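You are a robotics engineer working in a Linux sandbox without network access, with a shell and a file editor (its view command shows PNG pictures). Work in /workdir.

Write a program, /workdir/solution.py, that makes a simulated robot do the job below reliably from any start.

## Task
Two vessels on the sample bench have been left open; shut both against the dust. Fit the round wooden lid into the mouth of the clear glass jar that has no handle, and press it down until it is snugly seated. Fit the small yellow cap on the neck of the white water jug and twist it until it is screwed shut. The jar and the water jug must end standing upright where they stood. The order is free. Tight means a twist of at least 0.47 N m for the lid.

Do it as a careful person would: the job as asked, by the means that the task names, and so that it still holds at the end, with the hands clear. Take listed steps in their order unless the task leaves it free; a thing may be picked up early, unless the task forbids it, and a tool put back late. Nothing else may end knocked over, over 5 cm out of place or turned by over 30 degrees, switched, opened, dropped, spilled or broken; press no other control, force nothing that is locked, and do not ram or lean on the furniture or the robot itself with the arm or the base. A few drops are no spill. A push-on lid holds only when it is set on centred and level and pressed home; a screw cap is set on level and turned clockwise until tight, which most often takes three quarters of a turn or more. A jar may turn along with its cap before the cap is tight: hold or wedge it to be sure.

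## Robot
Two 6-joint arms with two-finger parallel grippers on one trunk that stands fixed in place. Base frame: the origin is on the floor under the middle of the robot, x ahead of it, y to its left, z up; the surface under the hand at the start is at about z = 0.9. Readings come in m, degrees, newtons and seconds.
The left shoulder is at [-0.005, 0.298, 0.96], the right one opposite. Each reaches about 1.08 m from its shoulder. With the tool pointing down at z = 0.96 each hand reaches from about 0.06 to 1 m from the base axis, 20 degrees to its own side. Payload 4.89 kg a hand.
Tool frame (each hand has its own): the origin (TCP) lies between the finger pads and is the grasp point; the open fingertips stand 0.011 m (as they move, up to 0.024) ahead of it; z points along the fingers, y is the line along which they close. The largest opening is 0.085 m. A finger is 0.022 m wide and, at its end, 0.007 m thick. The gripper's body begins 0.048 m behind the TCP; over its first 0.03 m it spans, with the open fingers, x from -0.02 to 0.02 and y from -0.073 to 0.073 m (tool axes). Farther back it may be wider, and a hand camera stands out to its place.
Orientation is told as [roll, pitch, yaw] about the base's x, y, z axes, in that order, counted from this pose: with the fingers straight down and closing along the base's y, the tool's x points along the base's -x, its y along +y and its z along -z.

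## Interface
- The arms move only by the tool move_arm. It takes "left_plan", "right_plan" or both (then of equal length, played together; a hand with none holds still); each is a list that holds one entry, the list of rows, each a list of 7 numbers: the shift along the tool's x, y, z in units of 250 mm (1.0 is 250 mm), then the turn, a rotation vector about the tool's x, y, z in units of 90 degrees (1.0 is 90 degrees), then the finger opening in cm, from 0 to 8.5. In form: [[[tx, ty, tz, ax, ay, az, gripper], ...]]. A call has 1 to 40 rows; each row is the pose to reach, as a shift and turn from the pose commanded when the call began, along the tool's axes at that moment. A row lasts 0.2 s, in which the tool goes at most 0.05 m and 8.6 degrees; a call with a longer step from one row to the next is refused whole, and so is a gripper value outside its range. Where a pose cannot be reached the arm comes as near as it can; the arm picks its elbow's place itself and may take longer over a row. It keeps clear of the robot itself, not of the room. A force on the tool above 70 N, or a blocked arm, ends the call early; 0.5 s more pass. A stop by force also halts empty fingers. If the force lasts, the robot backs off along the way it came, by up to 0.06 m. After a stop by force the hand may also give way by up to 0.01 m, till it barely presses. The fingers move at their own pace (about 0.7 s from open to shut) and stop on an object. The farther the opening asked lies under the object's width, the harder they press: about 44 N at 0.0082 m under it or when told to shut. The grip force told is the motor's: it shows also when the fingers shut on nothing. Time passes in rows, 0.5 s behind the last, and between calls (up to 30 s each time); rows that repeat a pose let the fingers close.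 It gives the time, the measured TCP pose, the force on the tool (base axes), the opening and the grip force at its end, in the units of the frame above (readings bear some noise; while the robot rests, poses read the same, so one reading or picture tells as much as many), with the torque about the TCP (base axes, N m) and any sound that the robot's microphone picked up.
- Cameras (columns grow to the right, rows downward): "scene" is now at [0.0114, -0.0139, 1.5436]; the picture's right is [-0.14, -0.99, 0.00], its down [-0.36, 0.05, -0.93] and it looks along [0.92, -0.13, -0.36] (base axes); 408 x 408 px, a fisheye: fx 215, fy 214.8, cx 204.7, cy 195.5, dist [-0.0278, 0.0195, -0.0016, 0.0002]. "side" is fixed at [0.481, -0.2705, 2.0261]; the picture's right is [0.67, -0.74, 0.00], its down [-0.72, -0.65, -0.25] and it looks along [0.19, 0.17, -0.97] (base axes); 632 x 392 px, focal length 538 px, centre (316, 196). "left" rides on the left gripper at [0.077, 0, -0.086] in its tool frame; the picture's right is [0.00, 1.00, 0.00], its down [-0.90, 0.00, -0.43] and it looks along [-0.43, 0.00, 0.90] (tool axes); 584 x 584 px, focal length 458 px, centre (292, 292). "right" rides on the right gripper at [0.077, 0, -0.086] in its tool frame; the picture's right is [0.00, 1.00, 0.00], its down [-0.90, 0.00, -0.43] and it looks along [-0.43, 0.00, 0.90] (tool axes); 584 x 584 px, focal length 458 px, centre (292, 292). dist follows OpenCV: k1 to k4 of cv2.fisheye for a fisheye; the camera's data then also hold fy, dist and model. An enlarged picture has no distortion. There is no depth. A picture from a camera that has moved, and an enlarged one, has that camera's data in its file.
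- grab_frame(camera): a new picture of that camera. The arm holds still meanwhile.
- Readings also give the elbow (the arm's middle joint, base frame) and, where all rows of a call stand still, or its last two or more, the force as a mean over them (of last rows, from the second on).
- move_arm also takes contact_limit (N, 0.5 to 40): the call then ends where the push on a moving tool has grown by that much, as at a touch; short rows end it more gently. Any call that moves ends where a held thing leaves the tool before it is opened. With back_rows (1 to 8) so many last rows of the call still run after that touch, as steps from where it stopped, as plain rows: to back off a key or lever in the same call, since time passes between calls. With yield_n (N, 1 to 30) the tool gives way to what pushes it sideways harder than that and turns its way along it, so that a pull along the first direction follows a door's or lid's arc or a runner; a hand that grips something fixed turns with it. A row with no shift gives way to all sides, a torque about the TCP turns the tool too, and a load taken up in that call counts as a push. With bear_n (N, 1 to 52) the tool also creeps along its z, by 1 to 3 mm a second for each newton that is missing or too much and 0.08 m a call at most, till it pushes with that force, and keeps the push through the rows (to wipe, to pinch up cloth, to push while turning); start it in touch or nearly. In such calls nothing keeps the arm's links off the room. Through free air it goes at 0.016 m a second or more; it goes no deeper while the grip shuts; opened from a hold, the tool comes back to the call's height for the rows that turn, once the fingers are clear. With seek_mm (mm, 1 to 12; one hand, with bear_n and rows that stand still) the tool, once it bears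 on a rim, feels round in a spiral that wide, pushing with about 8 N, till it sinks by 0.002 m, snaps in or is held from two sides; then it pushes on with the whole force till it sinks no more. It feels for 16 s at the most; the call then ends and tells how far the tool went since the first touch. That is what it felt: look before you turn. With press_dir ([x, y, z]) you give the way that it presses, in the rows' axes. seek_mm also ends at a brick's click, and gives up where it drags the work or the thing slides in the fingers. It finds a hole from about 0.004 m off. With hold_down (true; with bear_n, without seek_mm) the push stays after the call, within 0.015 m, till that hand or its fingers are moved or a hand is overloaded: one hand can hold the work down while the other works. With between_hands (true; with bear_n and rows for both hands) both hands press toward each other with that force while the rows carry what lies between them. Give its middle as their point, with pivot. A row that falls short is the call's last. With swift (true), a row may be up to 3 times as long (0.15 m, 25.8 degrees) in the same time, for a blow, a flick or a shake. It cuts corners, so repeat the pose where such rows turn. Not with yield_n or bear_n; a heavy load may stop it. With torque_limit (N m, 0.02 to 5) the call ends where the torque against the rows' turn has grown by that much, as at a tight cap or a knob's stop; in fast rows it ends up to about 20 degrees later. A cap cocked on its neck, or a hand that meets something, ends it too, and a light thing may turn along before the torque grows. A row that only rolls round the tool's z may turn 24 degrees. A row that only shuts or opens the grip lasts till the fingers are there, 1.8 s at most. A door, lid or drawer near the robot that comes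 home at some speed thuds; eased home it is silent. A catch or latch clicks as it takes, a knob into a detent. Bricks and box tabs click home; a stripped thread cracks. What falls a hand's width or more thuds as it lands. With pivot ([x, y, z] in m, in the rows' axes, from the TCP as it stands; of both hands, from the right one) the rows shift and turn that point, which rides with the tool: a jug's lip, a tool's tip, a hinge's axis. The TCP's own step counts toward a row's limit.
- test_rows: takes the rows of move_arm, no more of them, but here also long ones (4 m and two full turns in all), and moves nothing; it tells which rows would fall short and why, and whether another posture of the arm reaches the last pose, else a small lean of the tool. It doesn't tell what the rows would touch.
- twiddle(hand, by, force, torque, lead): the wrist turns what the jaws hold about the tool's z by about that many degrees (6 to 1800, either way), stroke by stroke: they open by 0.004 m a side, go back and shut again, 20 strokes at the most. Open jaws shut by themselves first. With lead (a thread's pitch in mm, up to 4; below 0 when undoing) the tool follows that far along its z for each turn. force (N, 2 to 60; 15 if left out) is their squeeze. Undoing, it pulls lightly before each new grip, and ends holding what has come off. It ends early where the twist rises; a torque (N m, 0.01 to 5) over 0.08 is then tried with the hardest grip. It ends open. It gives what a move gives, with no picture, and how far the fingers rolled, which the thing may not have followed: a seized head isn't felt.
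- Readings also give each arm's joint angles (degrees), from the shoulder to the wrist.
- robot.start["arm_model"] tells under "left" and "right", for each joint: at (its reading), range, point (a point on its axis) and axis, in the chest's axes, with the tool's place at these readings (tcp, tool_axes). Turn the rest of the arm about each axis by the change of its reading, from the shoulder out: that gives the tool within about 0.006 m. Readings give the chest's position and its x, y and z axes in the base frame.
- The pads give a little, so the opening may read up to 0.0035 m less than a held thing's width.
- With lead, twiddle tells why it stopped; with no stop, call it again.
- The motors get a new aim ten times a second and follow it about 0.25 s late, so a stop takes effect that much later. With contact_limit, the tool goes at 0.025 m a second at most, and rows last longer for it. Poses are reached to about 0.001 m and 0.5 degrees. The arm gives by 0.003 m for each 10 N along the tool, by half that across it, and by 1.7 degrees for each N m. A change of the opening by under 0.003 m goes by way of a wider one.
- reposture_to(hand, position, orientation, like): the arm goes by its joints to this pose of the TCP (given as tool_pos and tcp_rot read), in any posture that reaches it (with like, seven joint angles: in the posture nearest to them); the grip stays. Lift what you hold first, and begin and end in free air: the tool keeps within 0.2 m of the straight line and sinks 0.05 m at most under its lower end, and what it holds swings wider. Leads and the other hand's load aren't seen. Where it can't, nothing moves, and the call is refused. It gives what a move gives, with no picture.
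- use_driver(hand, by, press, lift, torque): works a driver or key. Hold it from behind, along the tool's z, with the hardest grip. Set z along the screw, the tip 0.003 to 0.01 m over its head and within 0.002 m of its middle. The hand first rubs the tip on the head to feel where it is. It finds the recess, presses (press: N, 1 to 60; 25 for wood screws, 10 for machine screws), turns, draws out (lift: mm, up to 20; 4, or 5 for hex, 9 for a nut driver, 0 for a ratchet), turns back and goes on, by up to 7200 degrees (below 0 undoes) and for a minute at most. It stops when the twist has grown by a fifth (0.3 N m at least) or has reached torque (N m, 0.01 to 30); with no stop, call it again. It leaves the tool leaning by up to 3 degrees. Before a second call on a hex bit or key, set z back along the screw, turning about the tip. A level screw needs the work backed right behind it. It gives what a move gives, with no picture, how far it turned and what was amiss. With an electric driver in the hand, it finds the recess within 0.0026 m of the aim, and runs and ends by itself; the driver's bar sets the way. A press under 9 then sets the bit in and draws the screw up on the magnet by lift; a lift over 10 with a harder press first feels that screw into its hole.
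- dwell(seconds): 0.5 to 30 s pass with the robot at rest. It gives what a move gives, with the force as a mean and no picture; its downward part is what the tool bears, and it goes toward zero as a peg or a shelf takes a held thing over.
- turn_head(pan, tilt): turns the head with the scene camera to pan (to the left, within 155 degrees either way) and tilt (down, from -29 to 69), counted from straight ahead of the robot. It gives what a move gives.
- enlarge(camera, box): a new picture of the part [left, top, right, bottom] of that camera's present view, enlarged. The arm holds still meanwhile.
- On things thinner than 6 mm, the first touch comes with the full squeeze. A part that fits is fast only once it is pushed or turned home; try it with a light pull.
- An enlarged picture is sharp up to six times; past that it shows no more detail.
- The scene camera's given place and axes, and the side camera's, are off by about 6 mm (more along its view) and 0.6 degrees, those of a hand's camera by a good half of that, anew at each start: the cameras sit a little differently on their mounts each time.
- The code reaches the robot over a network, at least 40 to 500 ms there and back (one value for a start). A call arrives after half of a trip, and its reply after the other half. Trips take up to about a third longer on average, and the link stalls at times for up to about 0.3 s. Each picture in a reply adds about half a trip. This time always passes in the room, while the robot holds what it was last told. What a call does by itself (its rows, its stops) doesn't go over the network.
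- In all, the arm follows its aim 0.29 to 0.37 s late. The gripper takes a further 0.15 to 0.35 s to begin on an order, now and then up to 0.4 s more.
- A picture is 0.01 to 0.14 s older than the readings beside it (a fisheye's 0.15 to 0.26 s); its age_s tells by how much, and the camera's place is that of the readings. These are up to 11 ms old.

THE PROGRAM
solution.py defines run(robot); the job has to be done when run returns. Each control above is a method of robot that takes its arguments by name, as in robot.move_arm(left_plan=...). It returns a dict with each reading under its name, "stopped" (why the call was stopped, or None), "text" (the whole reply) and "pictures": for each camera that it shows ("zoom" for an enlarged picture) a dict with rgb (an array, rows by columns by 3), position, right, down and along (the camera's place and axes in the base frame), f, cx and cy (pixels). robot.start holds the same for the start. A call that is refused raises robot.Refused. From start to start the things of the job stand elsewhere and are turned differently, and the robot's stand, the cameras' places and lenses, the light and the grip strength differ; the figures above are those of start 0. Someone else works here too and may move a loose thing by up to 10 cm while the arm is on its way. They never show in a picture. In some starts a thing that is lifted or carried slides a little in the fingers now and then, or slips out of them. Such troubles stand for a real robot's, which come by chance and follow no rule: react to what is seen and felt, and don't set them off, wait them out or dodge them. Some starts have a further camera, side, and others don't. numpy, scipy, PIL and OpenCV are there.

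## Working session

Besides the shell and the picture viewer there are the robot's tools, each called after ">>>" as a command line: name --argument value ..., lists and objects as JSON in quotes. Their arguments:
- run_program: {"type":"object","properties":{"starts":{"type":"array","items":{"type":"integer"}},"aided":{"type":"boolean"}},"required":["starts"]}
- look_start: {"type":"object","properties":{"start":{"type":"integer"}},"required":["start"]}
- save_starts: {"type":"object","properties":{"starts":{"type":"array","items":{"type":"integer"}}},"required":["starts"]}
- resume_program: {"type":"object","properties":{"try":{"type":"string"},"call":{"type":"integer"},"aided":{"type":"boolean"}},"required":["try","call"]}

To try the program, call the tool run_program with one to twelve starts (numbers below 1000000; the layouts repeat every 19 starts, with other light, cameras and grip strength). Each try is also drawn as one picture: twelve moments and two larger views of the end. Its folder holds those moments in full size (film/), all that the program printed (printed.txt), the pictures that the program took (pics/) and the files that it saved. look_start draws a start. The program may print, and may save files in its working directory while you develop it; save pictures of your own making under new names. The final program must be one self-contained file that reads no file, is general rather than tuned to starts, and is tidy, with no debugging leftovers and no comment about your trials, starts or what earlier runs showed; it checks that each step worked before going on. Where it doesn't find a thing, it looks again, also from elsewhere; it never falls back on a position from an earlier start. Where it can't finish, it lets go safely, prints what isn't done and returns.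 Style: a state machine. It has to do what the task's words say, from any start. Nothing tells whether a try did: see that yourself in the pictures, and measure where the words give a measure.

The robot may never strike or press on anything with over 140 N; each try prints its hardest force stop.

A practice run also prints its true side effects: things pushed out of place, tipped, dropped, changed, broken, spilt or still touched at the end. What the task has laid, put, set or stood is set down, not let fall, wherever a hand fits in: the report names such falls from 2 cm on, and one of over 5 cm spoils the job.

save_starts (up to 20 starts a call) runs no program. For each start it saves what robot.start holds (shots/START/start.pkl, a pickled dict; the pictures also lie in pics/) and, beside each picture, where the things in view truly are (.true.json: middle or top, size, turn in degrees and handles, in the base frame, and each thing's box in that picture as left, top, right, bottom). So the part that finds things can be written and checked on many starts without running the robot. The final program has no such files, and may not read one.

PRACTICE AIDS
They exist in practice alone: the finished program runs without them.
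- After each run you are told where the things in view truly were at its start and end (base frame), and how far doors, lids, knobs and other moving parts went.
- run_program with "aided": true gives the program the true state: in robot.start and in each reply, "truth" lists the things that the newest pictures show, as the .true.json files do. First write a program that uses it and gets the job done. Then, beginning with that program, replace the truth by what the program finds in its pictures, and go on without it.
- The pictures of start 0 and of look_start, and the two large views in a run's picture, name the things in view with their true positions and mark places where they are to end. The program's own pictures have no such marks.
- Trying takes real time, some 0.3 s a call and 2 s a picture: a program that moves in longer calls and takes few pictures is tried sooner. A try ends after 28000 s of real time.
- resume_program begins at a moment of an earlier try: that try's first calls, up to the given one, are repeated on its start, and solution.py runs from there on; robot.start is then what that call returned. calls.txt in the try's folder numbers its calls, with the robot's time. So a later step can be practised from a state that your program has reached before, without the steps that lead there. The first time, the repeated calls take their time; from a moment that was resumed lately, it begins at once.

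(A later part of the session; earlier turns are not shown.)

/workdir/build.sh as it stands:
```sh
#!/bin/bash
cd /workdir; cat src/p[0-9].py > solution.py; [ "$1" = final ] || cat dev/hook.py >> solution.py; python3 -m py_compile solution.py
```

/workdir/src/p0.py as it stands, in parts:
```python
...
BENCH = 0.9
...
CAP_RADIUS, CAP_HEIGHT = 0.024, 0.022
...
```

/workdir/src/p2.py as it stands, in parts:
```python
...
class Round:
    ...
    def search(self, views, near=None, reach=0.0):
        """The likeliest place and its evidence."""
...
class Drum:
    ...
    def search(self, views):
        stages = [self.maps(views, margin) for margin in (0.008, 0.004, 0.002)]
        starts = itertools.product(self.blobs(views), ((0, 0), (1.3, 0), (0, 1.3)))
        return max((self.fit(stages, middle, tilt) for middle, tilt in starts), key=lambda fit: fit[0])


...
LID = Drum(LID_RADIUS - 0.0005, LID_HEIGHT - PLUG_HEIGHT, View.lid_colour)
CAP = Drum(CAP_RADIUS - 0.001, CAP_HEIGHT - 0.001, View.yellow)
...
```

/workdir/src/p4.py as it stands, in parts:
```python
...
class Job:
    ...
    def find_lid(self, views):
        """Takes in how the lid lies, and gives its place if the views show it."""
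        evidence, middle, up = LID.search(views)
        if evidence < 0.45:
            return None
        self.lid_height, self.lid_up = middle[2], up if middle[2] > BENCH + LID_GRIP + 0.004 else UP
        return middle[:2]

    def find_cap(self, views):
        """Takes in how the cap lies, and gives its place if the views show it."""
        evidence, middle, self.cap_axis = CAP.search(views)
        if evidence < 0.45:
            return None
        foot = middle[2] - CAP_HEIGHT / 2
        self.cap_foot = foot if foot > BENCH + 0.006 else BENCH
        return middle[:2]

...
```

```bash
cd /workdir; cat src/p4.py | sed -n 420,760p
```

```text
            return self.again(self.slide_lid, "there is no room for both hands at the lid")
        if not self.hands_over_lid(self.pinching(axis)[0], SHUT):
            return self.again(self.judge_lid, "the lid kept moving")
        stance, roll = self.pinching(axis)
        rests = (stance_at(place, BENCH + LID_GRIP, axis, 0, roll) for place, axis in self.lid_spots())
        rest = next((rest for rest in rests if apart(rest, stance) > 0.05 and self.clasp_ease(rest, LID_OPENING) > 0.5), None)
        if rest is None:
            raise Trouble("there is no clear place for the lid")
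        self.clasp = Clasp(self.arms, stance, SHUT)
        self.clasp.close()
        self.clasp.rest = rest
        self.clasp.carry(lifted(stance, max(CARRY_HEIGHT, stance[2] + 0.045)))
        self.clasp.carry(stance_at(stance, self.clasp.stance[2], axis, 0, roll))
        return self.note("the lid lay askew")

    def flip_lid(self):
        """Pinches the upturned lid with the hands rolled one way, rolls them the other way, and lets it roll over."""
        for roll, sense in itertools.product((30, 45, 15, 0), (1, -1)):
            starts = [stance_at(self.room.places["lid"], BENCH + 0.014, axis, 0, -sense * roll) for axis in LID_AXES]
            start = max(starts, key=lambda stance: self.clasp_ease(stance, SHUT) - abs(stance[3] - 90) / 1000)
            way = self.clasp_ease(start, SHUT) > 0.1 and self.landing(sense * (FLIP_TILT - roll))
            if way:
                break
        else:
            return self.fetch_lid
        if not self.hands_over_lid(start, SHUT):
            return self.again(self.judge_lid, "the lid kept moving")
        start[:2] = self.room.places["lid"]
        clasp = self.clasp = Clasp(self.arms, start, SHUT)
        clasp.close()
        clasp.rest = start
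        for stance in (start, way[0]):
            clasp.carry(lifted(stance, CARRY_HEIGHT + 0.03))
        clasp.lower(way[0])
        sunk = way[0][2] - clasp.stance[2]
        for stance in way:
            sunk += np.clip(0.00018 * ((14 if stance[2] > BENCH + 0.04 else 5) - clasp.load()), -0.002, 0.002)
            clasp.carry(lifted(stance, max(stance[2] - sunk, BENCH + 0.008)), step=0.004)
        clasp.rest = None
        return self.note("the lid lay upside down")

    # ------------------------------------------------------------ the cap

    def swing(self, pose_at):
        """The widest run of yaws, from high to low, over which the right hand fits at the jug."""
        middle = round(Arm.bearing("right", self.room.places["jug"]))
        runs = [[]]
        for yaw in range(middle + 55, middle - 56, -5):
            pose = pose_at(yaw)
            if within_reach({"right": pose.shifted(0.045 * UP)}) and self.room.ease({"right": pose}, ["jug", "cap"]) > 0:
                runs[-1].append(yaw)
            else:
                runs.append([])
        widest = max(runs, key=len) or [middle]
        return widest[0], widest[-1]

    def cap_swing(self, lean):
        return self.swing(lambda yaw: around_cap(self.room.places["jug"], CAP_SEAT, yaw, lean))

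    def suits_jug(self, lean):
        return all(np.subtract(*self.cap_swing(lean + slid)) >= 20 for slid in (-6, 6))

    def check_grip(self):
        if abs(self.arms.pose("right").opening - 2 * CAP_RADIUS) > 0.004:
            self.resting_place = None
            raise Trouble("the cap is not in the fingers")

    def close_on_cap(self):
        self.arms.set_opening(["right"], SHUT)
        self.check_grip()
        self.grip_force = self.arms.readings["right_grip_force"]

    def set_cap_down(self):
        """Brings the cap to its resting place, lowers it till it touches, and opens the hand."""
        arms, pose, self.resting_place = self.arms, self.resting_place, None
        if apart(arms.aim["right"].place, pose.place) > 0.015:
            height = max(TRAVEL_HEIGHT - 0.025, arms.aim["right"].place[2])
            arms.move({"right": arms.aim["right"].raised(height)}, {"right": pose.raised(height)}, step=0.02)
        if not arms.move({"right": pose.shifted(0.012 * UP)}, contact_limit=6):
            arms.touch({"right": pose.shifted(-0.004 * UP)})
        arms.set_opening(["right"], CAP_OPENING)

    def judge_cap(self):
        """Chooses the next step by how the cap lies."""
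        if apart(self.room.places["cap"], self.room.places["jug"]) < 0.004 and self.cap_foot < CAP_SEAT + 0.007:
            return self.run_cap_down
        self.arms.travel({"left": REST["left"]})
        if self.cap_foot > BENCH and self.cap_axis[2] < 0.6:
            return self.lay_cap_flat
        return self.reach_for_cap

    def cap_ease(self, pose):
        if not within_reach({"right": pose.raised(TRAVEL_HEIGHT)}):
            return -1.0
        return self.room.ease({"right": pose}, ["cap", "jug"] if pose.place[2] > MOUTH_TOP else ["cap"])

    def reach_for_cap(self):
        arms, places, foot = self.arms, self.room.places, self.cap_foot
        arms.travel({"right": looking_at("right", at(places["cap"], foot), Arm.bearing("right", places["cap"]), 0.38)})
        view = arms.look("right")
        if self.spot("cap", cap_at(foot), [view]) > 0.03:
            return self.again(self.reach_for_cap, "the cap kept moving")
        self.upside_down = upside_down(view, at(places["cap"], foot))
        merits = {}
        for lean in (22, 28, 34, 40, 12, 0, -15):
            merit = 0.9 * self.suits_jug(lean) - abs(lean - 22) / 80
            for yaw in range(-110, 170, 5):
                ease = self.cap_ease(around_cap(places["cap"], foot, yaw, lean))
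                if ease > -0.3:
                    merits[yaw, lean] = merit + ease - abs(yaw - 20) / 1000
        if not merits:
            raise Trouble("there is no room for the hand at the cap")
        self.yaw, self.lean = max(merits, key=merits.get)
        return self.grasp_cap

    def grasp_cap(self):
        arms, cap = self.arms, self.room.places["cap"]
        pose = around_cap(cap, self.cap_foot, self.yaw, self.lean)
        arms.travel({"right": pose.raised(TRAVEL_HEIGHT)})
        arms.go({"right": pose.shifted(0.05 * UP)}, contact_limit=4)
        if not self.still_there("cap", cap_at(self.cap_foot), [arms.look("right")]):
            return self.again(self.reach_for_cap, "the cap kept moving")
        self.lower_round_cap(pose)
        self.grip = Grip(arms.look("right"), at(cap, self.cap_foot))
        self.resting_place, self.neck_confirmed = arms.aim["right"], False
        if self.upside_down or self.cap_foot > BENCH or not self.suits_jug(self.lean):
            return self.again(self.park_cap, "the cap could not be taken the right way up")
        return self.hover_cap

    def lower_round_cap(self, pose):
        self.arms.go({"right": pose.shifted(0.026 * UP)}, contact_limit=4)
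        self.arms.go({"right": pose}, step=0.003, contact_limit=4)
        self.close_on_cap()

    def parking(self):
        """The nearest place, and a yaw, at which the hand can lean either way over the cap."""
        room, cap = self.room, self.room.places["cap"]
        options = []
        for place in cap + box(*[np.linspace(-0.3, 0.3, 21)] * 2, (0,))[:, :2]:
            if room.inland(place) > 0.06 and room.clearance(at(place, BENCH + 0.03)[None], 0.05, ["cap"])[0] > 0:
                for yaw in range(-60, 130, 20):
                    ease = min(self.cap_ease(around_cap(place, BENCH, yaw, lean)) for lean in (*TIPPING_LEANS, -10))
                    if ease > 0:
                        options.append((ease - 2 * apart(place, cap), place, yaw))
        if not options:
            raise Trouble("there is no clear place for the cap")
        return max(options, key=lambda option: option[0])[1:]

    def park_cap(self):
        place, self.yaw = self.parking()
        if apart(place, self.room.places["cap"]) > 0.015 or self.cap_foot > BENCH:
            self.resting_place = self.grip.holding(place, BENCH, self.yaw)
            self.room.places["cap"] = place
        self.set_cap_down()
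        if self.cap_foot > BENCH:
            return self.note("the cap lay on top of something")
        return self.turn_cap_over if self.upside_down else self.reach_for_cap

    def lay_cap_flat(self):
        """Takes a cap that lies on its side across its round, and lays it down a quarter turn on."""
        arms = self.arms
        cap = self.find_cap(self.look_closely(at(self.room.places["cap"], BENCH + CAP_RADIUS)))
        if cap is None:
            raise Trouble("the cap was not seen near its place")
        self.room.places["cap"] = cap
        if self.cap_axis[2] > 0.6:
            return self.reach_for_cap
        facing = np.degrees(np.arctan2(self.cap_axis[1], self.cap_axis[0]))
        options = [(around_tipped_cap(cap, facing + half + aside, lean), lean, abs(aside) / 100)
                   for half, aside, lean in itertools.product((-180, 0, 180), (0, -12, 12), TIPPING_LEANS)]
        pose, lean, _ = max(options, key=lambda option: self.cap_ease(option[0]) - option[2])
        if self.cap_ease(pose) < -0.3:
            raise Trouble("there is no room for the hand at the cap")
        place, yaw = self.parking()
        arms.travel({"right": pose.raised(TRAVEL_HEIGHT)})
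        self.lower_round_cap(pose)
        self.resting_place = around_cap(place, BENCH, yaw, lean, SHUT)
        arms.rise(["right"], BENCH + 0.07)
        return self.note("the cap lay on its side")

    def turn_cap_over(self):
        """Tips the cap onto its side, takes it afresh, and tips it on by another quarter turn."""
        arms, places = self.arms, self.room.places
        arms.travel({"right": looking_at("right", at(places["cap"], BENCH), self.yaw, 0.38)})
        if self.spot("cap", cap_at(BENCH), [arms.look("right")]) > 0.015:
            return self.reach_for_cap
        flat = [around_cap(places["cap"], BENCH, self.yaw, lean) for lean in TIPPING_LEANS]
        tipped = [around_tipped_cap(places["cap"], self.yaw, lean) for lean in TIPPING_LEANS]
        arms.travel({"right": flat[0].raised(TRAVEL_HEIGHT)})
        arms.go({"right": flat[0].shifted(0.03 * UP)}, contact_limit=4)
        for start, end in ((flat[0], tipped[0]), (tipped[1], flat[1])):
            arms.go({"right": start}, step=0.004, contact_limit=6)
            self.close_on_cap()
            self.resting_place = end.opened(SHUT)
            arms.go(*({"right": pose.shifted(0.018 * UP).opened(SHUT)} for pose in (start, end)), step=0.01)
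            self.check_grip()
            self.set_cap_down()
        return self.reach_for_cap

    def look_past_cap(self):
        self.check_grip()
        view = self.arms.look("right")
        self.grip.follow(view)
        return view

    def hover_cap(self):
        arms, places = self.arms, self.room.places
        arms.rise(["right"])
        self.look_past_cap()
        first, last = self.cap_swing(self.grip.lean)
        if first == last:
            raise Trouble("the cap cannot be held level over the jug")
        arms.travel({"right": self.grip.holding(places["jug"], NECK_TOP + 0.045, (first + last) / 2)})
        if self.still_there("jug", MOUTH, [self.look_past_cap()]) or self.neck_confirmed:
            return self.set_cap
        return self.again(self.look_for_neck, "the jug kept moving")

    def look_for_neck(self):
        views = self.look_closely(at(self.room.places["jug"], MOUTH_TOP - 0.02), holding=True)
        self.neck_confirmed = self.spot("jug", MOUTH, views) < 0.005
        return self.hover_cap

    def set_cap(self):
        arms, places = self.arms, self.room.places

        def foot():
            return arms.pose("right").point(self.grip.foot)

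        pose = self.grip.holding(places["jug"], CAP_SEAT, arms.aim["right"].angles[2])
        touched = (arms.move({"right": pose.shifted(0.04 * UP)}, {"right": pose.shifted(0.025 * UP)}, contact_limit=4)
                   or arms.touch({"right": pose.shifted(-0.008 * UP)}))
        if touched and foot()[2] > CAP_SEAT + 0.009:
            arms.feel_in("right")
        self.check_grip()
        if not touched or abs(foot()[2] - CAP_SEAT - 0.002) > 0.007:
            return self.again(self.look_for_neck, "the cap did not go over the jug's neck")
        places["jug"] = places["cap"] = foot()[:2]
        self.resting_place = None
        arms.set_opening(["right"], CAP_OPENING)
        return self.run_cap_down

    def over_jug(self, pose):
        """Holds the hand a little above a pose at the cap on the jug; tells whether the cap is still there."""
        arms, above = self.arms, pose.shifted(0.04 * UP).opened(CAP_OPENING)
        if apart(arms.aim["right"].place, pose.place) > 0.03:
            self.hover_alone("right", pose)
        else:
            arms.rise(["right"], above.place[2])
        arms.go({"right": above})
        views = [arms.look("right")]
        return self.still_there("jug", cap_at(CAP_SEAT), views) or self.spot("jug", cap_at(CAP_SEAT), views) < 0.008

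    def run_cap_down(self):
        """Turns the cap in the grip, stroke by stroke, till it is snug; bearing down keeps the jug from turning."""
        arms, places = self.arms, self.room.places
        lean = max((22, 28, 34, 40), key=lambda lean: np.subtract(*self.cap_swing(lean)) - lean)
        first, last = self.cap_swing(lean)
        if first - last < 30:
            raise Trouble("the jug is out of the hand's reach")
        if not self.over_jug(around_cap(places["jug"], CAP_SEAT, first, lean)):
            return self.again(self.run_cap_down, "the jug kept moving")
        pose = around_cap(places["jug"], CAP_SEAT, first, lean)
        pivot, steps = pose.local(at(places["jug"], CAP_SEAT)), round((first - last) / 15)
        self.lower_round_cap(pose)
        for _ in range(800 // (first - last)):
            arms.bear("right", pivot, RUN_DOWN_FORCE)
            for _ in range(steps):
                arms.bear("right", pivot, RUN_DOWN_FORCE, (first - last) / steps)
                snug = arms.torque("right", pivot)[2] > SNUG
                if snug:
                    break
            self.check_grip()
            arms.unload("right")
            places["jug"] = arms.pose("right").point(pivot)[:2]
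            arms.set_opening(["right"], CAP_OPENING)
            if snug:
                return self.tighten_cap
            arms.go(*({"right": around_cap(places["jug"], CAP_SEAT, yaw, lean)} for yaw in range(last, first + 1, 5)))
            self.close_on_cap()
        raise Trouble("the cap turned without drawing tight")

    def tighten_cap(self):
        """Presses both fingertips on the cap's top, which also pins the jug, and turns till the twist is there."""
        arms, places = self.arms, self.room.places

        def on_top(yaw, lean):
            opening = TWIST_OPENING - 0.165 * np.cos(np.radians(lean)) / self.grip_force
            return Pose.putting(lowest_edge(opening, lean), at(places["jug"], CAP_SEAT + CAP_HEIGHT), yaw, lean, opening)

        swings = {lean: self.swing(lambda yaw: on_top(yaw, lean)) for lean in (20, 30, 40)}
        lean = max(swings, key=lambda lean: min(np.subtract(*swings[lean]), 60) - lean)
        first, last = swings[lean]
        first = min(first, max(Arm.bearing("right", places["jug"]) + 25, last + 50))
        if not self.over_jug(on_top(first, lean)):
            return self.again(self.tighten_cap, "the jug kept moving")
        pose = on_top(first, lean)
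        if abs(self.touch_top("right", pose)) > 0.006:
            raise Trouble("the cap does not sit on the jug's neck")
        tips = lowest_edge(pose.opening, lean)
        middle = arms.pose("right").point(tips)
        for force in (25, 48, TWIST_FORCE, TWIST_FORCE):
            self.twist(tips, middle, force, 0)
        twists = [0.0]
        while arms.aim["right"].angles[2] > last and arms.pose("right").opening < TWIST_OPENING + 0.0045:
            twists.append(self.twist(tips, middle, TWIST_FORCE, 5))
            if twists[-1] > TIGHT + 0.07 or max(twists) > max(twists[-1], 0.4):
                break
        arms.unload("right")
        arms.rise(["right"], pose.place[2] + 0.04)
        self.best_twists.append(max(twists))
        if max(self.best_twists) < max(TIGHT - 0.015 * (len(self.best_twists) - 1), 0.5):
            return self.again(self.tighten_cap if max(twists) > SNUG else self.run_cap_down,
                              f"its twist came to only {max(self.best_twists):.2f} N m")
        self.done.add("cap")
        return self.next_task

    def twist(self, tips, middle, force, turn):
        """One step of pressing and turning, with the fingertips kept level and across the cap; gives the twist."""
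        arms = self.arms
        pose = arms.pose("right")
        across = heading(pose.angles[2] + 90)
        shift = ((arms.force("right") - force * UP) * (0.0002, 0.0002, 0.0005)
                 + 0.6 * ((middle - pose.point(tips)) @ across) * across)
        if arms.adjust("right", tips, shift, (-0.7 * pose.angles[0], 0, -turn), rate=3, rest=0 if turn else 2):
            raise Trouble("the hand was stopped while it pressed on the cap")
        return arms.torque("right", tips)[2]


def run(robot):
    Job(robot).run()
```

```bash
cd /workdir; cat src/p3.py; cat dev/hook.py
```

```text
# ---------------------------------------------------------------- moving

REST = {hand: Pose((0.36, 0.36 * SIDE[hand], BENCH + 0.34), (0, 0, 0), OPEN) for hand in HANDS}


class Arms:
    """Moves the hands through poses in the base frame, and takes their pictures."""

    GIVE = np.array([0.0003, 0.0003, 0.0005])
    ROWS_A_CALL = 24

    def __init__(self, robot):
        self.robot, self.readings = robot, robot.start
        self.aim = {hand: self.pose(hand).opened(OPEN) for hand in HANDS}
        self.cameras = {hand: Camera(robot.start["pictures"][hand], self.pose(hand)) for hand in HANDS}

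    def pose(self, hand):
        roll, pitch, yaw = self.readings[hand + "_tcp_rot"]
        middle = -25 * SIDE[hand]
        angles = (roll, pitch, (yaw - middle + 180) % 360 - 180 + middle)
        return Pose(self.readings[hand + "_tool_pos"], angles, self.readings[hand + "_width"])

    def force(self, hand):
        return np.array(self.readings[hand + "_contact_force"])

    def torque(self, hand, pivot):
        """The torque on the hand about a point of the tool."""
        return self.readings[hand + "_ft_torque"] - np.cross(self.pose(hand).axes @ pivot, self.force(hand))

    def look(self, hand, reply=None):
        reply = reply or self.robot.grab_frame(camera=hand)
        view = View(self.cameras[hand], self.pose(hand), reply["pictures"][hand]["rgb"])
        other = HANDS[hand == "left"]
        points = Arm(other, self.pose(other)).hand_points()
        if ((points - view.place) @ view.axes[2]).min() > 0.02:
            view.hide(points)
        return view

    def move(self, *stations, step=0.04, turn=7.0, rest=0, **options):
        """Goes straight from station to station (each a pose by hand); tells whether the way was cut short."""
        rows, last = [], {hand: self.aim[hand] for hand in stations[0]}
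        for station in stations:
            count = int(np.ceil(max(max(np.linalg.norm(pose.place - last[hand].place) / step,
                                        abs(pose.angles - last[hand].angles).sum() / turn, 1)
                                    for hand, pose in station.items())))
            rows += [{hand: last[hand].towards(pose, k / count) for hand, pose in station.items()}
                     for k in range(1, count + 1)]
            last = station
        calls = [rows[k:k + self.ROWS_A_CALL] for k in range(0, len(rows), self.ROWS_A_CALL)]
        calls[-1] += [last] * rest
        for call in calls:
            plans = {hand + "_plan": [[self.row(self.aim[hand], row[hand]) for row in call]] for hand in last}
            self.readings = self.robot.move_arm(**plans, **options)
            self.aim.update(call[-1])
            if self.readings["stopped"] or not all(self.arrived(hand) for hand in last):
                for hand in last:
                    self.aim[hand] = self.pose(hand).shifted(-self.force(hand) * self.GIVE).opened(call[-1][hand].opening)
                return True
        for hand in last:
            if np.linalg.norm(self.force(hand)) < 2:
                self.aim[hand] = self.pose(hand).towards(self.aim[hand], 0.5)
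        return False

    @staticmethod
    def row(start, pose):
        turn = Rotation.from_matrix(start.axes.T @ pose.axes).as_rotvec(degrees=True)
        return [float(value) for value in (*start.local(pose.place) / 0.25, *turn / 90, pose.opening * 100)]

    def arrived(self, hand):
        pose, aim, load = self.pose(hand), self.aim[hand], np.linalg.norm(self.force(hand))
        return (np.linalg.norm(pose.place - aim.place) < 0.008 + 0.001 * load
                and abs(pose.angles - aim.angles).max() < 2.5 + 0.2 * load)

    def go(self, *stations, **options):
        if self.move(*stations, **options):
            raise Trouble("a hand was stopped on its way")

    def touch(self, station, limit=3.0):
        """Feels its way to the station; tells whether it met something."""
        return self.move(station, step=0.0015, contact_limit=limit)

    def rise(self, hands, z=TRAVEL_HEIGHT):
        """Straight up, or as near to that as the arm reaches; a stop for a thing left behind is passed over."""
        for _ in range(3):
            station = {hand: self.aim[hand].raised(z) for hand in hands if self.aim[hand].place[2] < z - 0.005}
            for hand in station:
                for _ in range(15):
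                    if not Arm(hand, station[hand]).reaches:
                        station[hand] = station[hand].shifted(-0.01 * heading(Arm.bearing(hand, station[hand].place)))
            if not station or not self.move(station, step=0.03):
                return
        raise Trouble("a hand could not be raised")

    def way_to(self, station):
        """The first of some ways to a station that is in reach and keeps the arms apart, if there is one."""
        start = {hand: self.aim[hand] for hand in station}
        turned = {hand: Pose(start[hand].place, pose.angles, pose.opening) for hand, pose in station.items()}
        shifted = {hand: Pose(pose.place, start[hand].angles, pose.opening) for hand, pose in station.items()}
        drawn_in = {hand: Pose((0.42, 0.24 * SIDE[hand], TRAVEL_HEIGHT + 0.04), pose.angles, pose.opening)
                    for hand, pose in shifted.items()}
        spun = {hand: Pose(drawn_in[hand].place, pose.angles, pose.opening) for hand, pose in station.items()}
        for way in ([station], [turned, station], [shifted, station], [drawn_in, spun, station]):
            passed = [{hand: a[hand].towards(b[hand], share) for hand in station}
                      for a, b in zip([start] + way, way) for share in np.linspace(0.1, 1, 10)]
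            if all(within_reach(poses) and gap_between({**self.aim, **poses}) > 0.015 for poses in passed):
                return way
        return None

    def travel(self, station):
        """Goes to a station over the things on the bench; where both hands cannot go at once, they take turns."""
        self.rise(station)
        way = self.way_to(station)
        if way or len(station) == 1:
            self.go(*way or [station])
        else:
            for hand, poses in (("right", REST), ("left", station), ("right", station)):
                self.travel({hand: poses[hand]})

    def adjust(self, hand, pivot, shift, turn=(0, 0, 0), rate=5.0, rest=3):
        """A small shift and a small turn about a point of the tool."""
        pose = self.aim[hand].turned(pivot, turn).shifted(np.clip(shift, -0.012, 0.012))
        return self.move({hand: pose}, step=0.004, turn=rate, rest=rest)

    def bear(self, hand, pivot, force, turn=0.0):
        """Works towards a plumb push of this force, while turning clockwise about a point of the tool."""
        return self.adjust(hand, pivot, (self.force(hand) - force * UP) * self.GIVE, (0, 0, -turn))

    def unload(self, hand):
        for _ in range(6):
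            if self.force(hand)[2] > 4:
                self.bear(hand, np.zeros(3), max(self.force(hand)[2] - 20, 0))

    def feel_in(self, hand):
        """Lets the robot feel round a rim, bearing straight down, till what the hand holds sinks over it."""
        aim = self.aim[hand]
        self.readings = self.robot.move_arm(**{hand + "_plan": [[self.row(aim, aim)] * 3]}, bear_n=8, seek_mm=7,
                                            press_dir=[float(value) for value in -UP @ aim.axes])
        self.aim[hand] = self.pose(hand).opened(aim.opening)

    def set_opening(self, hands, opening):
        self.move({hand: self.aim[hand].opened(opening) for hand in hands}, rest=3)


def stance_at(place, z, axis, slope=0.0, roll=0.0):
    """Two hands face to face: the point between their fingertips, the heading and the slope of the line from the
    right hand to the left one, and their roll about that line."""
    return np.array([place[0], place[1], z, axis, slope, roll])


def lifted(stance, z=CARRY_HEIGHT):
    return stance_at(stance, z, *stance[3:])


def clasping(stance, opening, gap=0.008, skew=0.0):
    """Both hands' poses at a stance, their fingertips this gap away from the lid's edge and this far out of line."""
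    axis, slope, roll = stance[3:]
    corner = np.array([-FINGER_HALF_WIDTH, 0, fingertip(opening)])
    line = np.cos(np.radians(slope)) * heading(axis) + np.sin(np.radians(slope)) * UP
    out = (np.sqrt(LID_RADIUS**2 - opening**2 / 4) + gap) * line + skew * heading(axis + 90)
    poses = {}
    for hand, side in SIDE.items():
        tilt = Rotation.from_euler("yxy", (-Clasp.LEAN, -side * roll, side * slope), degrees=True)
        pose = Pose(stance[:3] + side * out, tilt.as_euler("xyz", degrees=True) + (0, 0, axis - 90 - 90 * side), opening)
        poses[hand] = pose.shifted(-pose.axes @ corner)
    return poses


class Clasp:
    """Holds the lid between both hands' fingertips with an even squeeze, and knows where to set it down."""

    LEAN, SQUEEZE = 12, 20

    def __init__(self, arms, stance, opening):
        """Lowers the hands from above to either side of the lid."""
        self.arms, self.stance, self.opening = arms, stance, opening
        self.gap, self.skew, self.rest = 0.007, 0.0, None
        arms.go(self.poses(lifted(stance, stance[2] + 0.02)), contact_limit=4)
        arms.go(self.poses(stance), step=0.003, contact_limit=4)

    def poses(self, stance):
        return clasping(stance, self.opening, self.gap, self.skew)

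    def push(self):
        """The squeeze along the line between the hands, and the shear across it."""
        force = (self.arms.force("left") - self.arms.force("right")) / 2
        return force @ heading(self.stance[3]), force @ heading(self.stance[3] + 90)

    def load(self):
        """How hard the lid bears on what is under it."""
        return sum(self.arms.force(hand)[2] for hand in HANDS)

    def close(self):
        self.gap = -0.003
        for _ in range(10):
            self.move(self.stance, step=0.002)
            squeeze, shear = self.push()
            if abs(squeeze - self.SQUEEZE) < 3 and abs(shear) < 1.5:
                return
        if squeeze < self.SQUEEZE / 2:
            raise Trouble("the lid was not felt between the hands")

    def move(self, stance, step=0.01):
        """Goes straight to a stance, and trims the hold for the next move; tells whether it was stopped."""
        way = np.linspace(self.stance, stance, int(abs(stance - self.stance)[3:] @ (0.5, 0.5, 0.25)) + 2)
        stopped = self.arms.move(*map(self.poses, way[1:]), step=step, turn=12, rest=3)
        self.stance = min(np.linspace(self.stance, stance, 100), key=self.distance) if stopped else stance
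        squeeze, shear = self.push()
        self.gap = max(self.gap + np.clip(0.00025 * (squeeze - self.SQUEEZE), -0.002, 0.002), -0.013)
        self.skew = np.clip(self.skew + 0.00015 * shear, -0.003, 0.003)
        return stopped

    def distance(self, stance):
        return sum(np.linalg.norm(pose.place - self.arms.pose(hand).place) for hand, pose in self.poses(stance).items())

    def carry(self, stance, step=0.01):
        stopped = self.move(stance, step)
        if self.push()[0] < 3:
            self.rest = None
            raise Trouble("the lid slipped from the hands")
        if stopped:
            raise Trouble("the hands were stopped while they carried the lid")

    def lower(self, stance):
        """Goes down in small steps, from a little above a stance, till the lid bears."""
        for z in stance[2] + np.arange(0.008, -0.011, -0.002):
            if self.move(lifted(stance, z)) or self.load() > 3:
                return

    def set_down(self):
        if apart(self.stance, self.rest) > 0.015:
            self.move(lifted(self.stance, max(self.stance[2], CARRY_HEIGHT)))
            self.move(lifted(self.rest))
        self.lower(self.rest)

    def release(self):
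        self.gap, self.rest = 0.008, None
        self.arms.move(self.poses(self.stance), step=0.003, rest=2)


# ---- development hook
import pickle as _pk, traceback as _tb, time as _time, functools as _ft
_LOG=open('log.txt','w'); _DATA=[]; _T={}
np.set_printoptions(precision=4,suppress=True,linewidth=200)
def _log(*a): print(*a,file=_LOG,flush=True)
def _say(*a): print(*a); _log(*a)
def _truth(r):
    o={}
    for t in r.get('truth') or []:
        n={'sample jar':'jar','deionised water jug':'jug'}.get(t['name'],t['name'])
        if n=='lid' and t['size'][0]<0.06: n='cap'
        if n in ('jar','jug','lid','cap'): o[n]=t
    return o
class _R:
    def __init__(s,r): s._r=r; s.start=r.start; s.Refused=r.Refused; s.last=r.start; s.n=0; _T.update(_truth(r.start))
    def __getattr__(s,k):
        def f(**kw):
            r=getattr(s._r,k)(**kw); s.n+=1
            if k=='grab_frame':
                h=kw['camera']; p=dict(r['pictures'][h]); p['jpg']=cv2.imencode('.png',p.pop('rgb'))[1]; l=s.last; t=_truth(r); _T.update(t)
                _DATA.append(dict(tag=str(s.n),state=_T.get('state'),cam=h,pic=p,truth=r.get('truth') or [],pos=l[h+'_tool_pos'],rot=l[h+'_tcp_rot'],w=l[h+'_width'],all={x:l[x] for x in l if x.endswith(('_pos','_rot','_width'))}))
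                _log('  #%d look'%s.n,h,*['%s %s y%s t%s'%(n,x['centre'],x['yaw'],x['tilt']) for n,x in t.items()])
            elif 'left_tool_pos' in r:
                s.last=r; ex=[l[:110] for l in r['text'].split('\n') if not l.startswith(('clock','left','right','chest','head'))]
                _log('  #%d t%.0f'%(s.n,r['clock']),*['%s %s %s F%s T%s w%s g%s'%(h[0].upper(),r[h+'_tool_pos'],r[h+'_tcp_rot'],r[h+'_contact_force'],r[h+'_ft_torque'],r[h+'_width'],r[h+'_grip_force']) for h in HANDS if h+'_plan' in kw],ex or '')
                for l in ex:
                    if 'heard' in l or 'left the' in l: _say('   #%d'%s.n,l)
            return r
        return f
def _wrap(cls,name,after):
    f=getattr(cls,name)
    @_ft.wraps(f)
    def g(self,*a,**k):
        r=f(self,*a,**k); after(self,a,r); return r
    setattr(cls,name,g)
def _state(name):
    f=getattr(Job,name)
    def g(self):
        _T['state']=name; _log('==',name,'#%d'%self.arms.robot.n); print(name+'#%d'%self.arms.robot.n,end=' ')
        return f(self)
    setattr(Job,name,g)
for _n,_f in list(vars(Job).items()):
    if callable(_f) and _f.__code__.co_argcount==1 and _n not in ('run','open_tasks','squeeze','check_grip','look_past_cap','next_task','set_cap_down','lid_spots','parking','close_on_cap','find_jug'): _state(_n)
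def _e(n,p): return np.round((p[:2]-_T[n]['centre'][:2])*1000,1) if n in _T else np.round(p,4)
_wrap(Job,'spot',lambda s,a,r:_log('   spot',a[0],'moved %.1f'%(r*1000),'err',_e(a[0],s.room.places[a[0]])))
_wrap(Round,'search',lambda s,a,r:_log('   search',s.colour.__name__,'%.3f'%s.heights[0],r[0],'%.2f'%r[1]))
_wrap(Drum,'search',lambda s,a,r:_log('   drum',s.colour.__name__,'%.2f'%r[0],r[1],'tilt %.1f dir %.0f'%(np.degrees(np.arccos(min(r[2][2],1))),np.degrees(np.arctan2(r[2][1],r[2][0])))))
_wrap(Clasp,'move',lambda s,a,r:_log('   clasp',s.stance,'sq %.1f sh %.1f'%s.push(),'gap %.1f skew %.1f'%(s.gap*1000,s.skew*1000)))
_wrap(Job,'note',lambda s,a,r:_say('\nTROUBLE',a[0]))
_wrap(Job,'again',lambda s,a,r:_say('\nAGAIN',a[1]))
_wrap(Job,'touch_top',lambda s,a,r:_say('(top %.1f)'%(r*1000)))
_wrap(Arms,'feel_in',lambda s,a,r:_say('(seek)'))
_wrap(Grip,'__init__',lambda s,a,r:_log('   grip',s.foot*1000,s.lean,s.seen))
def _gf(s,a,r):
    c=a[0].pose.point(s.foot)+0.011*UP
    _log('   follow',s.foot*1000,'%.1f'%s.lean,'err',(c-_T['cap']['centre'])*1000 if 'cap' in _T else '')
_wrap(Grip,'follow',_gf)
def _tw(s,a,r):
    _log('   twist %.2f'%r); _T.setdefault('tw',[]).append(round(float(r),2))
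_wrap(Job,'twist',_tw)
def run(robot):
    if not {'left','right'}<={*(robot.start.get('pictures') or {})}:
        robot.start['pictures']={h:robot.grab_frame(camera=h)['pictures'][h] for h in HANDS}
    R=_R(robot); t=_time.process_time()
    if globals().get('ONLY'): Job.VESSEL={ONLY:Job.VESSEL[ONLY]}
    if globals().get('PRE'): PRE(R)
    for h in HANDS:
        p=dict(robot.start['pictures'][h]); p['jpg']=cv2.imencode('.png',p.pop('rgb'))[1]; l=robot.start
        _DATA.append(dict(tag='0',state='start',cam=h,pic=p,truth=l.get('truth') or [],pos=l[h+'_tool_pos'],rot=l[h+'_tcp_rot'],w=l[h+'_width']))
    try:
        j=Job(R); j.task=[*j.VESSEL][0]; j.run()
        print('twists',_T.get('tw',[])[-8:],'cpu %.0f'%(_time.process_time()-t))
        _pk.dump({h:c.error for h,c in j.arms.cameras.items()},open('cal.pkl','wb'))
    except Exception:
        _say(_tb.format_exc()[-900:])
    _pk.dump(_DATA,open('data.pkl','wb'))
```

```bash
cd /workdir; python3 - <<'E'
p='src/p4.py'; s=open(p).read()
s=s.replace("""        evidence, middle, up = LID.search(views)
        if evidence < 0.45:""","""        evidence, middle, up = LID.search(views)
        if evidence < 0.52:""")
s=s.replace("""        evidence, middle, self.cap_axis = CAP.search(views)
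        if evidence < 0.45:
            return None
        foot = middle[2] - CAP_HEIGHT / 2
        self.cap_foot = foot if foot > BENCH + 0.006 else BENCH
""","""        evidence, middle, axis = CAP.search(views)
        if evidence < 0.5:
            return None
        foot = middle[2] - CAP_HEIGHT / 2
        self.cap_foot, self.cap_axis = foot if foot > BENCH + 0.006 else BENCH, axis
""")
open(p,'w').write(s)
E
./build.sh; cat src/p2.py; cat last.sh
```

```text
# ---------------------------------------------------------------- finding things

class Round:
    """An upright round thing: its radius at the foot and at the top, and the colour that sets it off."""

    def __init__(self, radii, heights, colour, contrast):
        self.radii, self.heights, self.colour, self.contrast = radii, heights, colour, contrast

    def outline(self, view, places, count):
        """Points of the silhouette at each place, the level directions out of it, and which of them count."""
        (r0, r1), (z0, z1) = self.radii, self.heights
        towards = view.place[:2] - places
        facing = np.arctan2(towards[:, 1], towards[:, 0])[:, None]
        widened = r0 + (r1 - r0) * (view.place[2] - z0) / (z1 - z0)
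        grazing = np.arccos(np.minimum(widened / (np.linalg.norm(towards, axis=1) + 1e-9), 1))[:, None]
        around = np.linspace(-np.pi, np.pi, count, endpoint=False)[None]
        rises = np.linspace(0.05, 0.95, int(count * (z1 - z0) / (2 * np.pi * r1)))[None]
        ones = np.ones_like(grazing)
        angle = facing + np.hstack([around * ones, grazing + 0 * rises, -grazing + 0 * rises])
        rise = np.hstack([abs(around) >= grazing, rises * ones, rises * ones])
        counts = np.hstack([around * ones < 9, (grazing > 0.3) & (rises > 0), (grazing > 0.3) & (rises > 0)])
        outward = np.dstack([np.cos(angle), np.sin(angle), 0 * angle])
        points = outward * (r0 + (r1 - r0) * rise)[..., None]
        points[..., :2] += places[:, None]
        points[..., 2] = z0 + (z1 - z0) * rise
        return points, outward, counts

    def evidence(self, views, places, margin):
        """For each place, how plainly the views show this thing's silhouette there (1 at best)."""
        total, weight = np.zeros(len(places)), np.zeros(len(places))
        for view in views:
            points, outward, counts = self.outline(view, places, 24)
            colour = cv2.GaussianBlur(self.colour(view).astype(np.float32), (0, 0), 1.2)
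            inner, outer = view.project(points - margin * outward), view.project(points + margin * outward)
            counts = counts & (sample(view.open, inner) * sample(view.open, outer) > 0.9)
            step = np.clip((sample(colour, inner) - sample(colour, outer)) / self.contrast, -1, 1)
            total += (step * counts).mean(axis=1)
            weight += counts.mean(axis=1)
        return total / np.maximum(weight + 0.1 * len(views), 0.8)

    def peaks(self, views, margin, near=None, reach=0.0):
        """The likeliest places, best first, on the whole bench or within reach of near."""
        grid = bench_grid(1.25 * min(margin, 0.008))[..., :2]
        inside = np.linalg.norm(grid - near[:2], axis=2) <= reach if near is not None else np.ones(grid.shape[:2], bool)
        evidence = np.full(inside.shape, -1.0)
        evidence[inside] = self.evidence(views, grid[inside], margin)
        tops = inside & (evidence == ndimage.maximum_filter(evidence, 5))
        return grid[tops][np.argsort(-evidence[tops])[:12]]

    def search(self, views, near=None, reach=0.0):
        """The likeliest place and its evidence."""
        places = self.peaks(views, 0.004 if near is None else 0.0024, near, reach)
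        around = box(range(-3, 4), range(-3, 4), (0,))[:, :2]
        for step, margin in ((0.002, 0.002), (0.0007, 0.0015)):
            trials = places[:, None] + step * around
            evidence = self.evidence(views, trials.reshape(-1, 2), margin).reshape(len(places), -1)
            places = trials[np.arange(len(places)), evidence.argmax(axis=1)]
        return places[evidence.max(axis=1).argmax()], evidence.max()

    def refine(self, views, place):
        """The place at which the silhouette lies best on the edges in the views."""
        place = np.array(place[:2], float)
        colours = [self.colour(view).astype(np.float32) for view in views]
        for span in (0.004, 0.0025):
            offsets = np.linspace(-span, span, 21)
            rows, shifts = [], []
            for view, colour in zip(views, colours):
                points, outward, counts = (a[0] for a in self.outline(view, place[None], 120))
                pixels = view.project(points[:, None] + offsets[:, None] * outward[:, None])
                fall = -np.gradient(ndimage.uniform_filter1d(sample(colour, pixels), 3, axis=0), axis=1)
                peak = fall[:, 1:-1].argmax(axis=1) + 1
                index = np.arange(len(peak))
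                before, most, after = (fall[index, peak + k] for k in (-1, 0, 1))
                good = (counts & (sample(view.open, pixels).min(axis=1) > 0.9) & (most >= np.maximum(before, after))
                        & (most > 0.05 * self.contrast))
                shifts.append((offsets[peak] + vertex(before, most, after) * span / 10)[good])
                rows.append(np.column_stack([outward[:, :2], np.ones(len(peak))])[good])
            rows, shifts = np.vstack(rows), np.concatenate(shifts)
            fit = least_squares(lambda p: np.append(rows @ p - shifts * 1000, p * [0.3, 0.3, 1]), np.zeros(3),
                                loss="cauchy", f_scale=0.6)
            place += fit.x[:2] / 1000
        return place


class Mouth(Round):
    """The water jug's open mouth: a level ring on top of white plastic."""

    def outline(self, view, places, count):
        outward = circle(count) * np.ones((len(places), 1, 1))
        points = outward * self.radii[1] + np.column_stack([places, np.full(len(places), self.heights[1])])[:, None]
        return points, outward, np.ones(points.shape[:2], bool)

    def evidence(self, views, places, margin):
        plastic, weight = np.zeros(len(places)), np.full(len(places), 1e-6)
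        for view in views:
            rim, outward, _ = self.outline(view, places, 8)
            pixels = view.project(np.hstack([rim - 0.025 * UP, rim - 0.004 * outward]))
            plastic += sample(view.white() * view.open, pixels).sum(axis=1)
            weight += sample(view.open, pixels).sum(axis=1)
        return super().evidence(views, places, margin) * np.minimum(1.2 * plastic / weight, 1) ** 2


class Drum:
    """A round thing that may lie any way up: its radius, its height and its colour."""

    WAYS = circle(24)[:, :2]

    def __init__(self, radius, height, colour):
        self.radius, self.colour = radius, colour
        self.rims = drum((0, 0), radius, -height / 2, height / 2)[::2]

    def maps(self, views, margin):
        """Each view, its colour blurred by about this margin on the bench, and the margin in pixels."""
        spans = [margin * view.camera.focal / (view.place[2] - BENCH) for view in views]
        return [(view, cv2.GaussianBlur(self.colour(view).astype(np.float32), (0, 0), 0.7 * span), span)
                for view, span in zip(views, spans)]

    def blobs(self, views):
        """The middles of the few places that the most views show in this colour."""
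        cells = bench_grid(0.012)[:, :, None] + np.arange(0.012, 0.23, 0.018)[:, None] * UP
        total, weight = np.zeros(cells.shape[:3]), np.full(cells.shape[:3], 1.5)
        for view, colour, _ in self.maps(views, self.radius / 2):
            pixels = view.project(cells)
            total += sample(colour * view.open, pixels)
            weight += sample(view.open, pixels)
        share = total / weight
        tops = share == ndimage.maximum_filter(share, 9)
        return cells[tops][np.argsort(-share[tops])[:3]]

    def evidence(self, maps, middles, turns):
        """For each middle and turn, how plainly the views show the silhouette (1 at best)."""
        points = middles[:, None] + self.rims @ turns.as_matrix().transpose(0, 2, 1)
        total, weight = np.zeros(len(middles)), np.zeros(len(middles))
        for view, colour, span in maps:
            pixels = view.project(points)
            edge = np.take_along_axis(pixels, (pixels @ self.WAYS.T).argmax(axis=1)[..., None], axis=1)
            inner, outer = edge - span * self.WAYS, edge + span * self.WAYS
            counts = sample(view.open, inner) * sample(view.open, outer) > 0.9
            total += ((sample(colour, inner) - sample(colour, outer)) * counts).mean(axis=1) / 0.7
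            weight += counts.mean(axis=1)
        return total / np.maximum(weight + 0.1 * len(maps), 0.8)

    def fit(self, stages, middle, tilt):
        """Draws swarms of poses, each round the best ones of the last; gives the evidence, the middle and the axis."""
        random = np.random.default_rng(0)
        spread = np.array([0.01, 0.01, 0.01, 0.35, 0.35])
        best = np.array([[*middle, *tilt]])
        for maps, scale in zip(stages, (1, 0.3, 0.1)):
            for step in range(8):
                wider = random.normal(size=(200, 5)) * spread * scale * 0.6**step
                swarm = np.vstack([best, best[random.integers(len(best), size=200)] + wider])
                turns = Rotation.from_rotvec(np.pad(swarm[:, 3:], ((0, 0), (0, 1))))
                evidence = self.evidence(maps, swarm[:, :3], turns)
                best = swarm[np.argsort(-evidence)[:12]]
        axis = turns[evidence.argmax()].apply(UP)
        return evidence.max(), best[0, :3], axis * np.copysign(1, axis[2])

    def search(self, views):
        stages = [self.maps(views, margin) for margin in (0.008, 0.004, 0.002)]
        starts = itertools.product(self.blobs(views), ((0, 0), (1.3, 0), (0, 1.3)))
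        return max((self.fit(stages, middle, tilt) for middle, tilt in starts), key=lambda fit: fit[0])


def lid_at(foot):
    return Round((LID_RADIUS,) * 2, (foot + PLUG_HEIGHT, foot + LID_HEIGHT), View.lid_colour, 0.6)


def cap_at(foot):
    return Round((CAP_RADIUS - 0.001,) * 2, (foot, foot + CAP_HEIGHT - 0.001), View.yellow, 0.6)


def upside_down(view, foot):
    """Whether the cap with this foot shows its hollow: a dark ring within a bright rim."""
    rings = foot + CAP_HEIGHT * UP + np.arange(0.015, 0.0236, 0.0005)[:, None, None] * circle(36)
    brightness = np.median(sample(np.log(view.plain[..., 0] + 6), view.project(rings)), axis=1)
    return brightness[-6:].max() - brightness[:-5].min() > 0.15


JAR = Round((JAR_RADIUS - 0.001,) * 2, (BENCH, JAR_TOP), View.shade, 0.08)
MEASURING_JUG = Round((0.0505, 0.0585), (BENCH, BENCH + 0.144), View.shade, 0.08)
JUG = Round((0.055, 0.04), (BENCH + 0.02, BENCH + 0.16), View.white, 0.6)
MOUTH = Mouth((MOUTH_RADIUS,) * 2, (MOUTH_TOP,) * 2, View.hollow, 0.15)
LID = Drum(LID_RADIUS - 0.0005, LID_HEIGHT - PLUG_HEIGHT, View.lid_colour)
CAP = Drum(CAP_RADIUS - 0.001, CAP_HEIGHT - 0.001, View.yellow)


class Grip:
    """How the cap sits in the fingers: its foot in the tool's frame, and the hand's lean at which it is level."""

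    BODY = drum((0, 0), CAP_RADIUS - 0.001, 0, CAP_HEIGHT)

    def __init__(self, view, foot):
        """Starts from a view of the gripped cap while its foot still stands at a known point of the bench."""
        self.foot, self.lean = view.pose.local(foot) * [1, 0, 1], -view.pose.angles[1]
        self.seen = self.fit(view, self.fit(view, np.append(self.foot * 1000, self.lean)))
        view.camera.place[1] -= self.seen[1] / 1000
        self.seen[1] = 0

    def pixels(self, view, state):
        """Where the cap shows, for a state of its foot (in mm) and the lean."""
        holding = Pose.putting(state[:3] / 1000, np.zeros(3), 0, state[3], SHUT)
        return view.project(view.pose.point(holding.local(self.BODY)))

    def fit(self, view, guess):
        """The state at which the cap's silhouette lies best on the edge of the yellow."""
        ways, outline = circle(72)[:, :2], self.pixels(view, guess)
        middle = outline.mean(axis=0)
        radii = ((outline - middle) @ ways.T).max(axis=0)[:, None] + np.arange(-30, 30)
        rays = middle + radii[..., None] * ways[:, None]

        def slope(image, blur):
            return ndimage.gaussian_filter1d(sample(image, rays), blur, axis=1, order=1)

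        roughly = slope(np.clip(view.warm - view.red, 0, 1), 1.5).argmin(axis=1)[:, None]
        sharpness = np.hypot(slope(view.plain[..., 1], 1), 2.7 * slope(view.plain[..., 2], 1))
        edge = rays[np.arange(len(rays)), (sharpness * (abs(np.arange(60) - roughly) <= 5)).argmax(axis=1)]

        def misfit(state):
            outside = edge @ ways.T - (self.pixels(view, state) @ ways.T).max(axis=0)
            return np.append(outside.max(axis=1), (state - guess) / (3, 3, 3, 5))

        return least_squares(misfit, guess, loss="cauchy", f_scale=1.5).x

    def follow(self, view):
        """Takes in how far the cap has slid, and leaves the cap out of the view."""
        slid = (self.fit(view, self.fit(view, self.seen)) - self.seen) * [1, 0, 1, 1]
        if (abs(slid) > (2, 2, 2, 4)).any():
            self.seen, self.foot, self.lean = self.seen + slid, self.foot + slid[:3] / 1000, self.lean + slid[3]
        view.hide(view.pose.point(self.holding((0, 0), 0, 0).local(drum((0, 0), CAP_RADIUS, 0, CAP_HEIGHT))))

    def holding(self, place, foot, yaw):
        """The pose that holds the cap level, with its foot at this place and height."""
        return Pose.putting(self.foot, at(place, foot), yaw, self.lean, SHUT)


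class Room:
    """Where the things of the job stand, and how near a hand would come to them and to the other clutter."""

    STEP = 0.008
    BULK = {"jar": ((0.051, LID_SEAT + LID_HEIGHT),), "measuring jug": ((0.066, BENCH + 0.145),),
            "jug": ((0.058, BENCH + 0.17), (0.026, CAP_SEAT + CAP_HEIGHT)),
            "lid": ((LID_RADIUS, BENCH + LID_HEIGHT),), "cap": ((CAP_RADIUS, BENCH + CAP_HEIGHT),)}

    def __init__(self, views, places):
        """Clutter may stand wherever no view sees the bare bench past it."""
        self.places = places
        grid = bench_grid(self.STEP)
        self.origin = grid[0, 0] + self.STEP / 2 * UP
        cells = grid[:, :, None] + np.arange(self.STEP / 2, 0.3, self.STEP)[:, None] * UP
        bare, seen = np.zeros(cells.shape[:3]), np.zeros(cells.shape[:3])
        for view in views:
            pixels = view.project(cells)
            bare += sample(cv2.morphologyEx(view.wood(), cv2.MORPH_CLOSE, np.ones((9, 9))), pixels)
            seen += sample(view.open, pixels)
        plain = ndimage.binary_opening(bare[..., 0] > np.maximum(0.75 * seen[..., 0], 0.5), np.ones((5, 5)))
        labels = ndimage.label(plain)[0]
        largest = labels == np.bincount(labels[plain], minlength=1).argmax()
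        bench = cv2.fillConvexPoly(np.zeros(plain.shape, np.uint8), cv2.convexHull(np.argwhere(largest)[:, ::-1]), 1)
        self.to_edge = ndimage.distance_transform_edt(np.pad(bench, 1))[1:-1, 1:-1] * self.STEP
        cluttered = self.to_edge > 2.5 * self.STEP
        for name, place in places.items():
            cluttered &= np.linalg.norm(grid[..., :2] - place, axis=2) > self.BULK[name][0][0] + 0.012
        filled = np.cumprod(bare < 0.15 * seen + 0.4, axis=2) * cluttered[..., None] > 0
        self.to_any = (ndimage.distance_transform_edt(~filled) - 0.5) * self.STEP
        filled[..., int(0.1 / self.STEP):] = False
        self.to_low = (ndimage.distance_transform_edt(~filled) - 0.5) * self.STEP

    def look_up(self, field, points):
        return ndimage.map_coordinates(field, ((points - self.origin) / self.STEP).T[:field.ndim], order=1, mode="nearest")

    def inland(self, place):
        """How far a place lies from the bench's edge."""
        return self.look_up(self.to_edge, at(place, BENCH)[None])[0]

    def clearance(self, points, radii=0.0, but=()):
        """The distance to what surely stands there, and to what may: tall clutter, and the measuring jug's handle."""
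        def to_cylinder(place, radius, top):
            out, above = np.linalg.norm(points[:, :2] - place, axis=1) - radius, points[:, 2] - top
            return np.where(np.maximum(out, above) > 0, np.hypot(np.maximum(out, 0), np.maximum(above, 0)),
                            np.maximum(out, above))

        sure, maybe = [self.look_up(self.to_low, points)], [self.look_up(self.to_any, points)]
        for name, place in self.places.items():
            if name not in but:
                sure += [to_cylinder(place, *size) for size in self.BULK[name]]
        if "measuring jug" in self.places:
            maybe.append(to_cylinder(self.places["measuring jug"], 0.105, BENCH + 0.13))
        return (np.array(sure) - radii).min(), (np.array(maybe) - radii).min()

    def ease(self, poses, but=()):
        """How freely the hands fit at these poses: below 0 they do not, and at 1 they have ample room."""
        if not within_reach(poses):
            return -1.0
        sure, maybe = np.min([self.clearance(*Arm(hand, pose).spheres(), but) for hand, pose in poses.items()], axis=0)
        if len(poses) == 2:
            sure = min(sure, gap_between(poses))
        return min(sure - 0.004, 0.02) / 0.02 * (0.85 + 0.15 * np.clip(maybe / 0.02, -1, 1))

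#!/bin/bash
ls -d /workdir/runs/* | tail -${1:-1} | head -1
```

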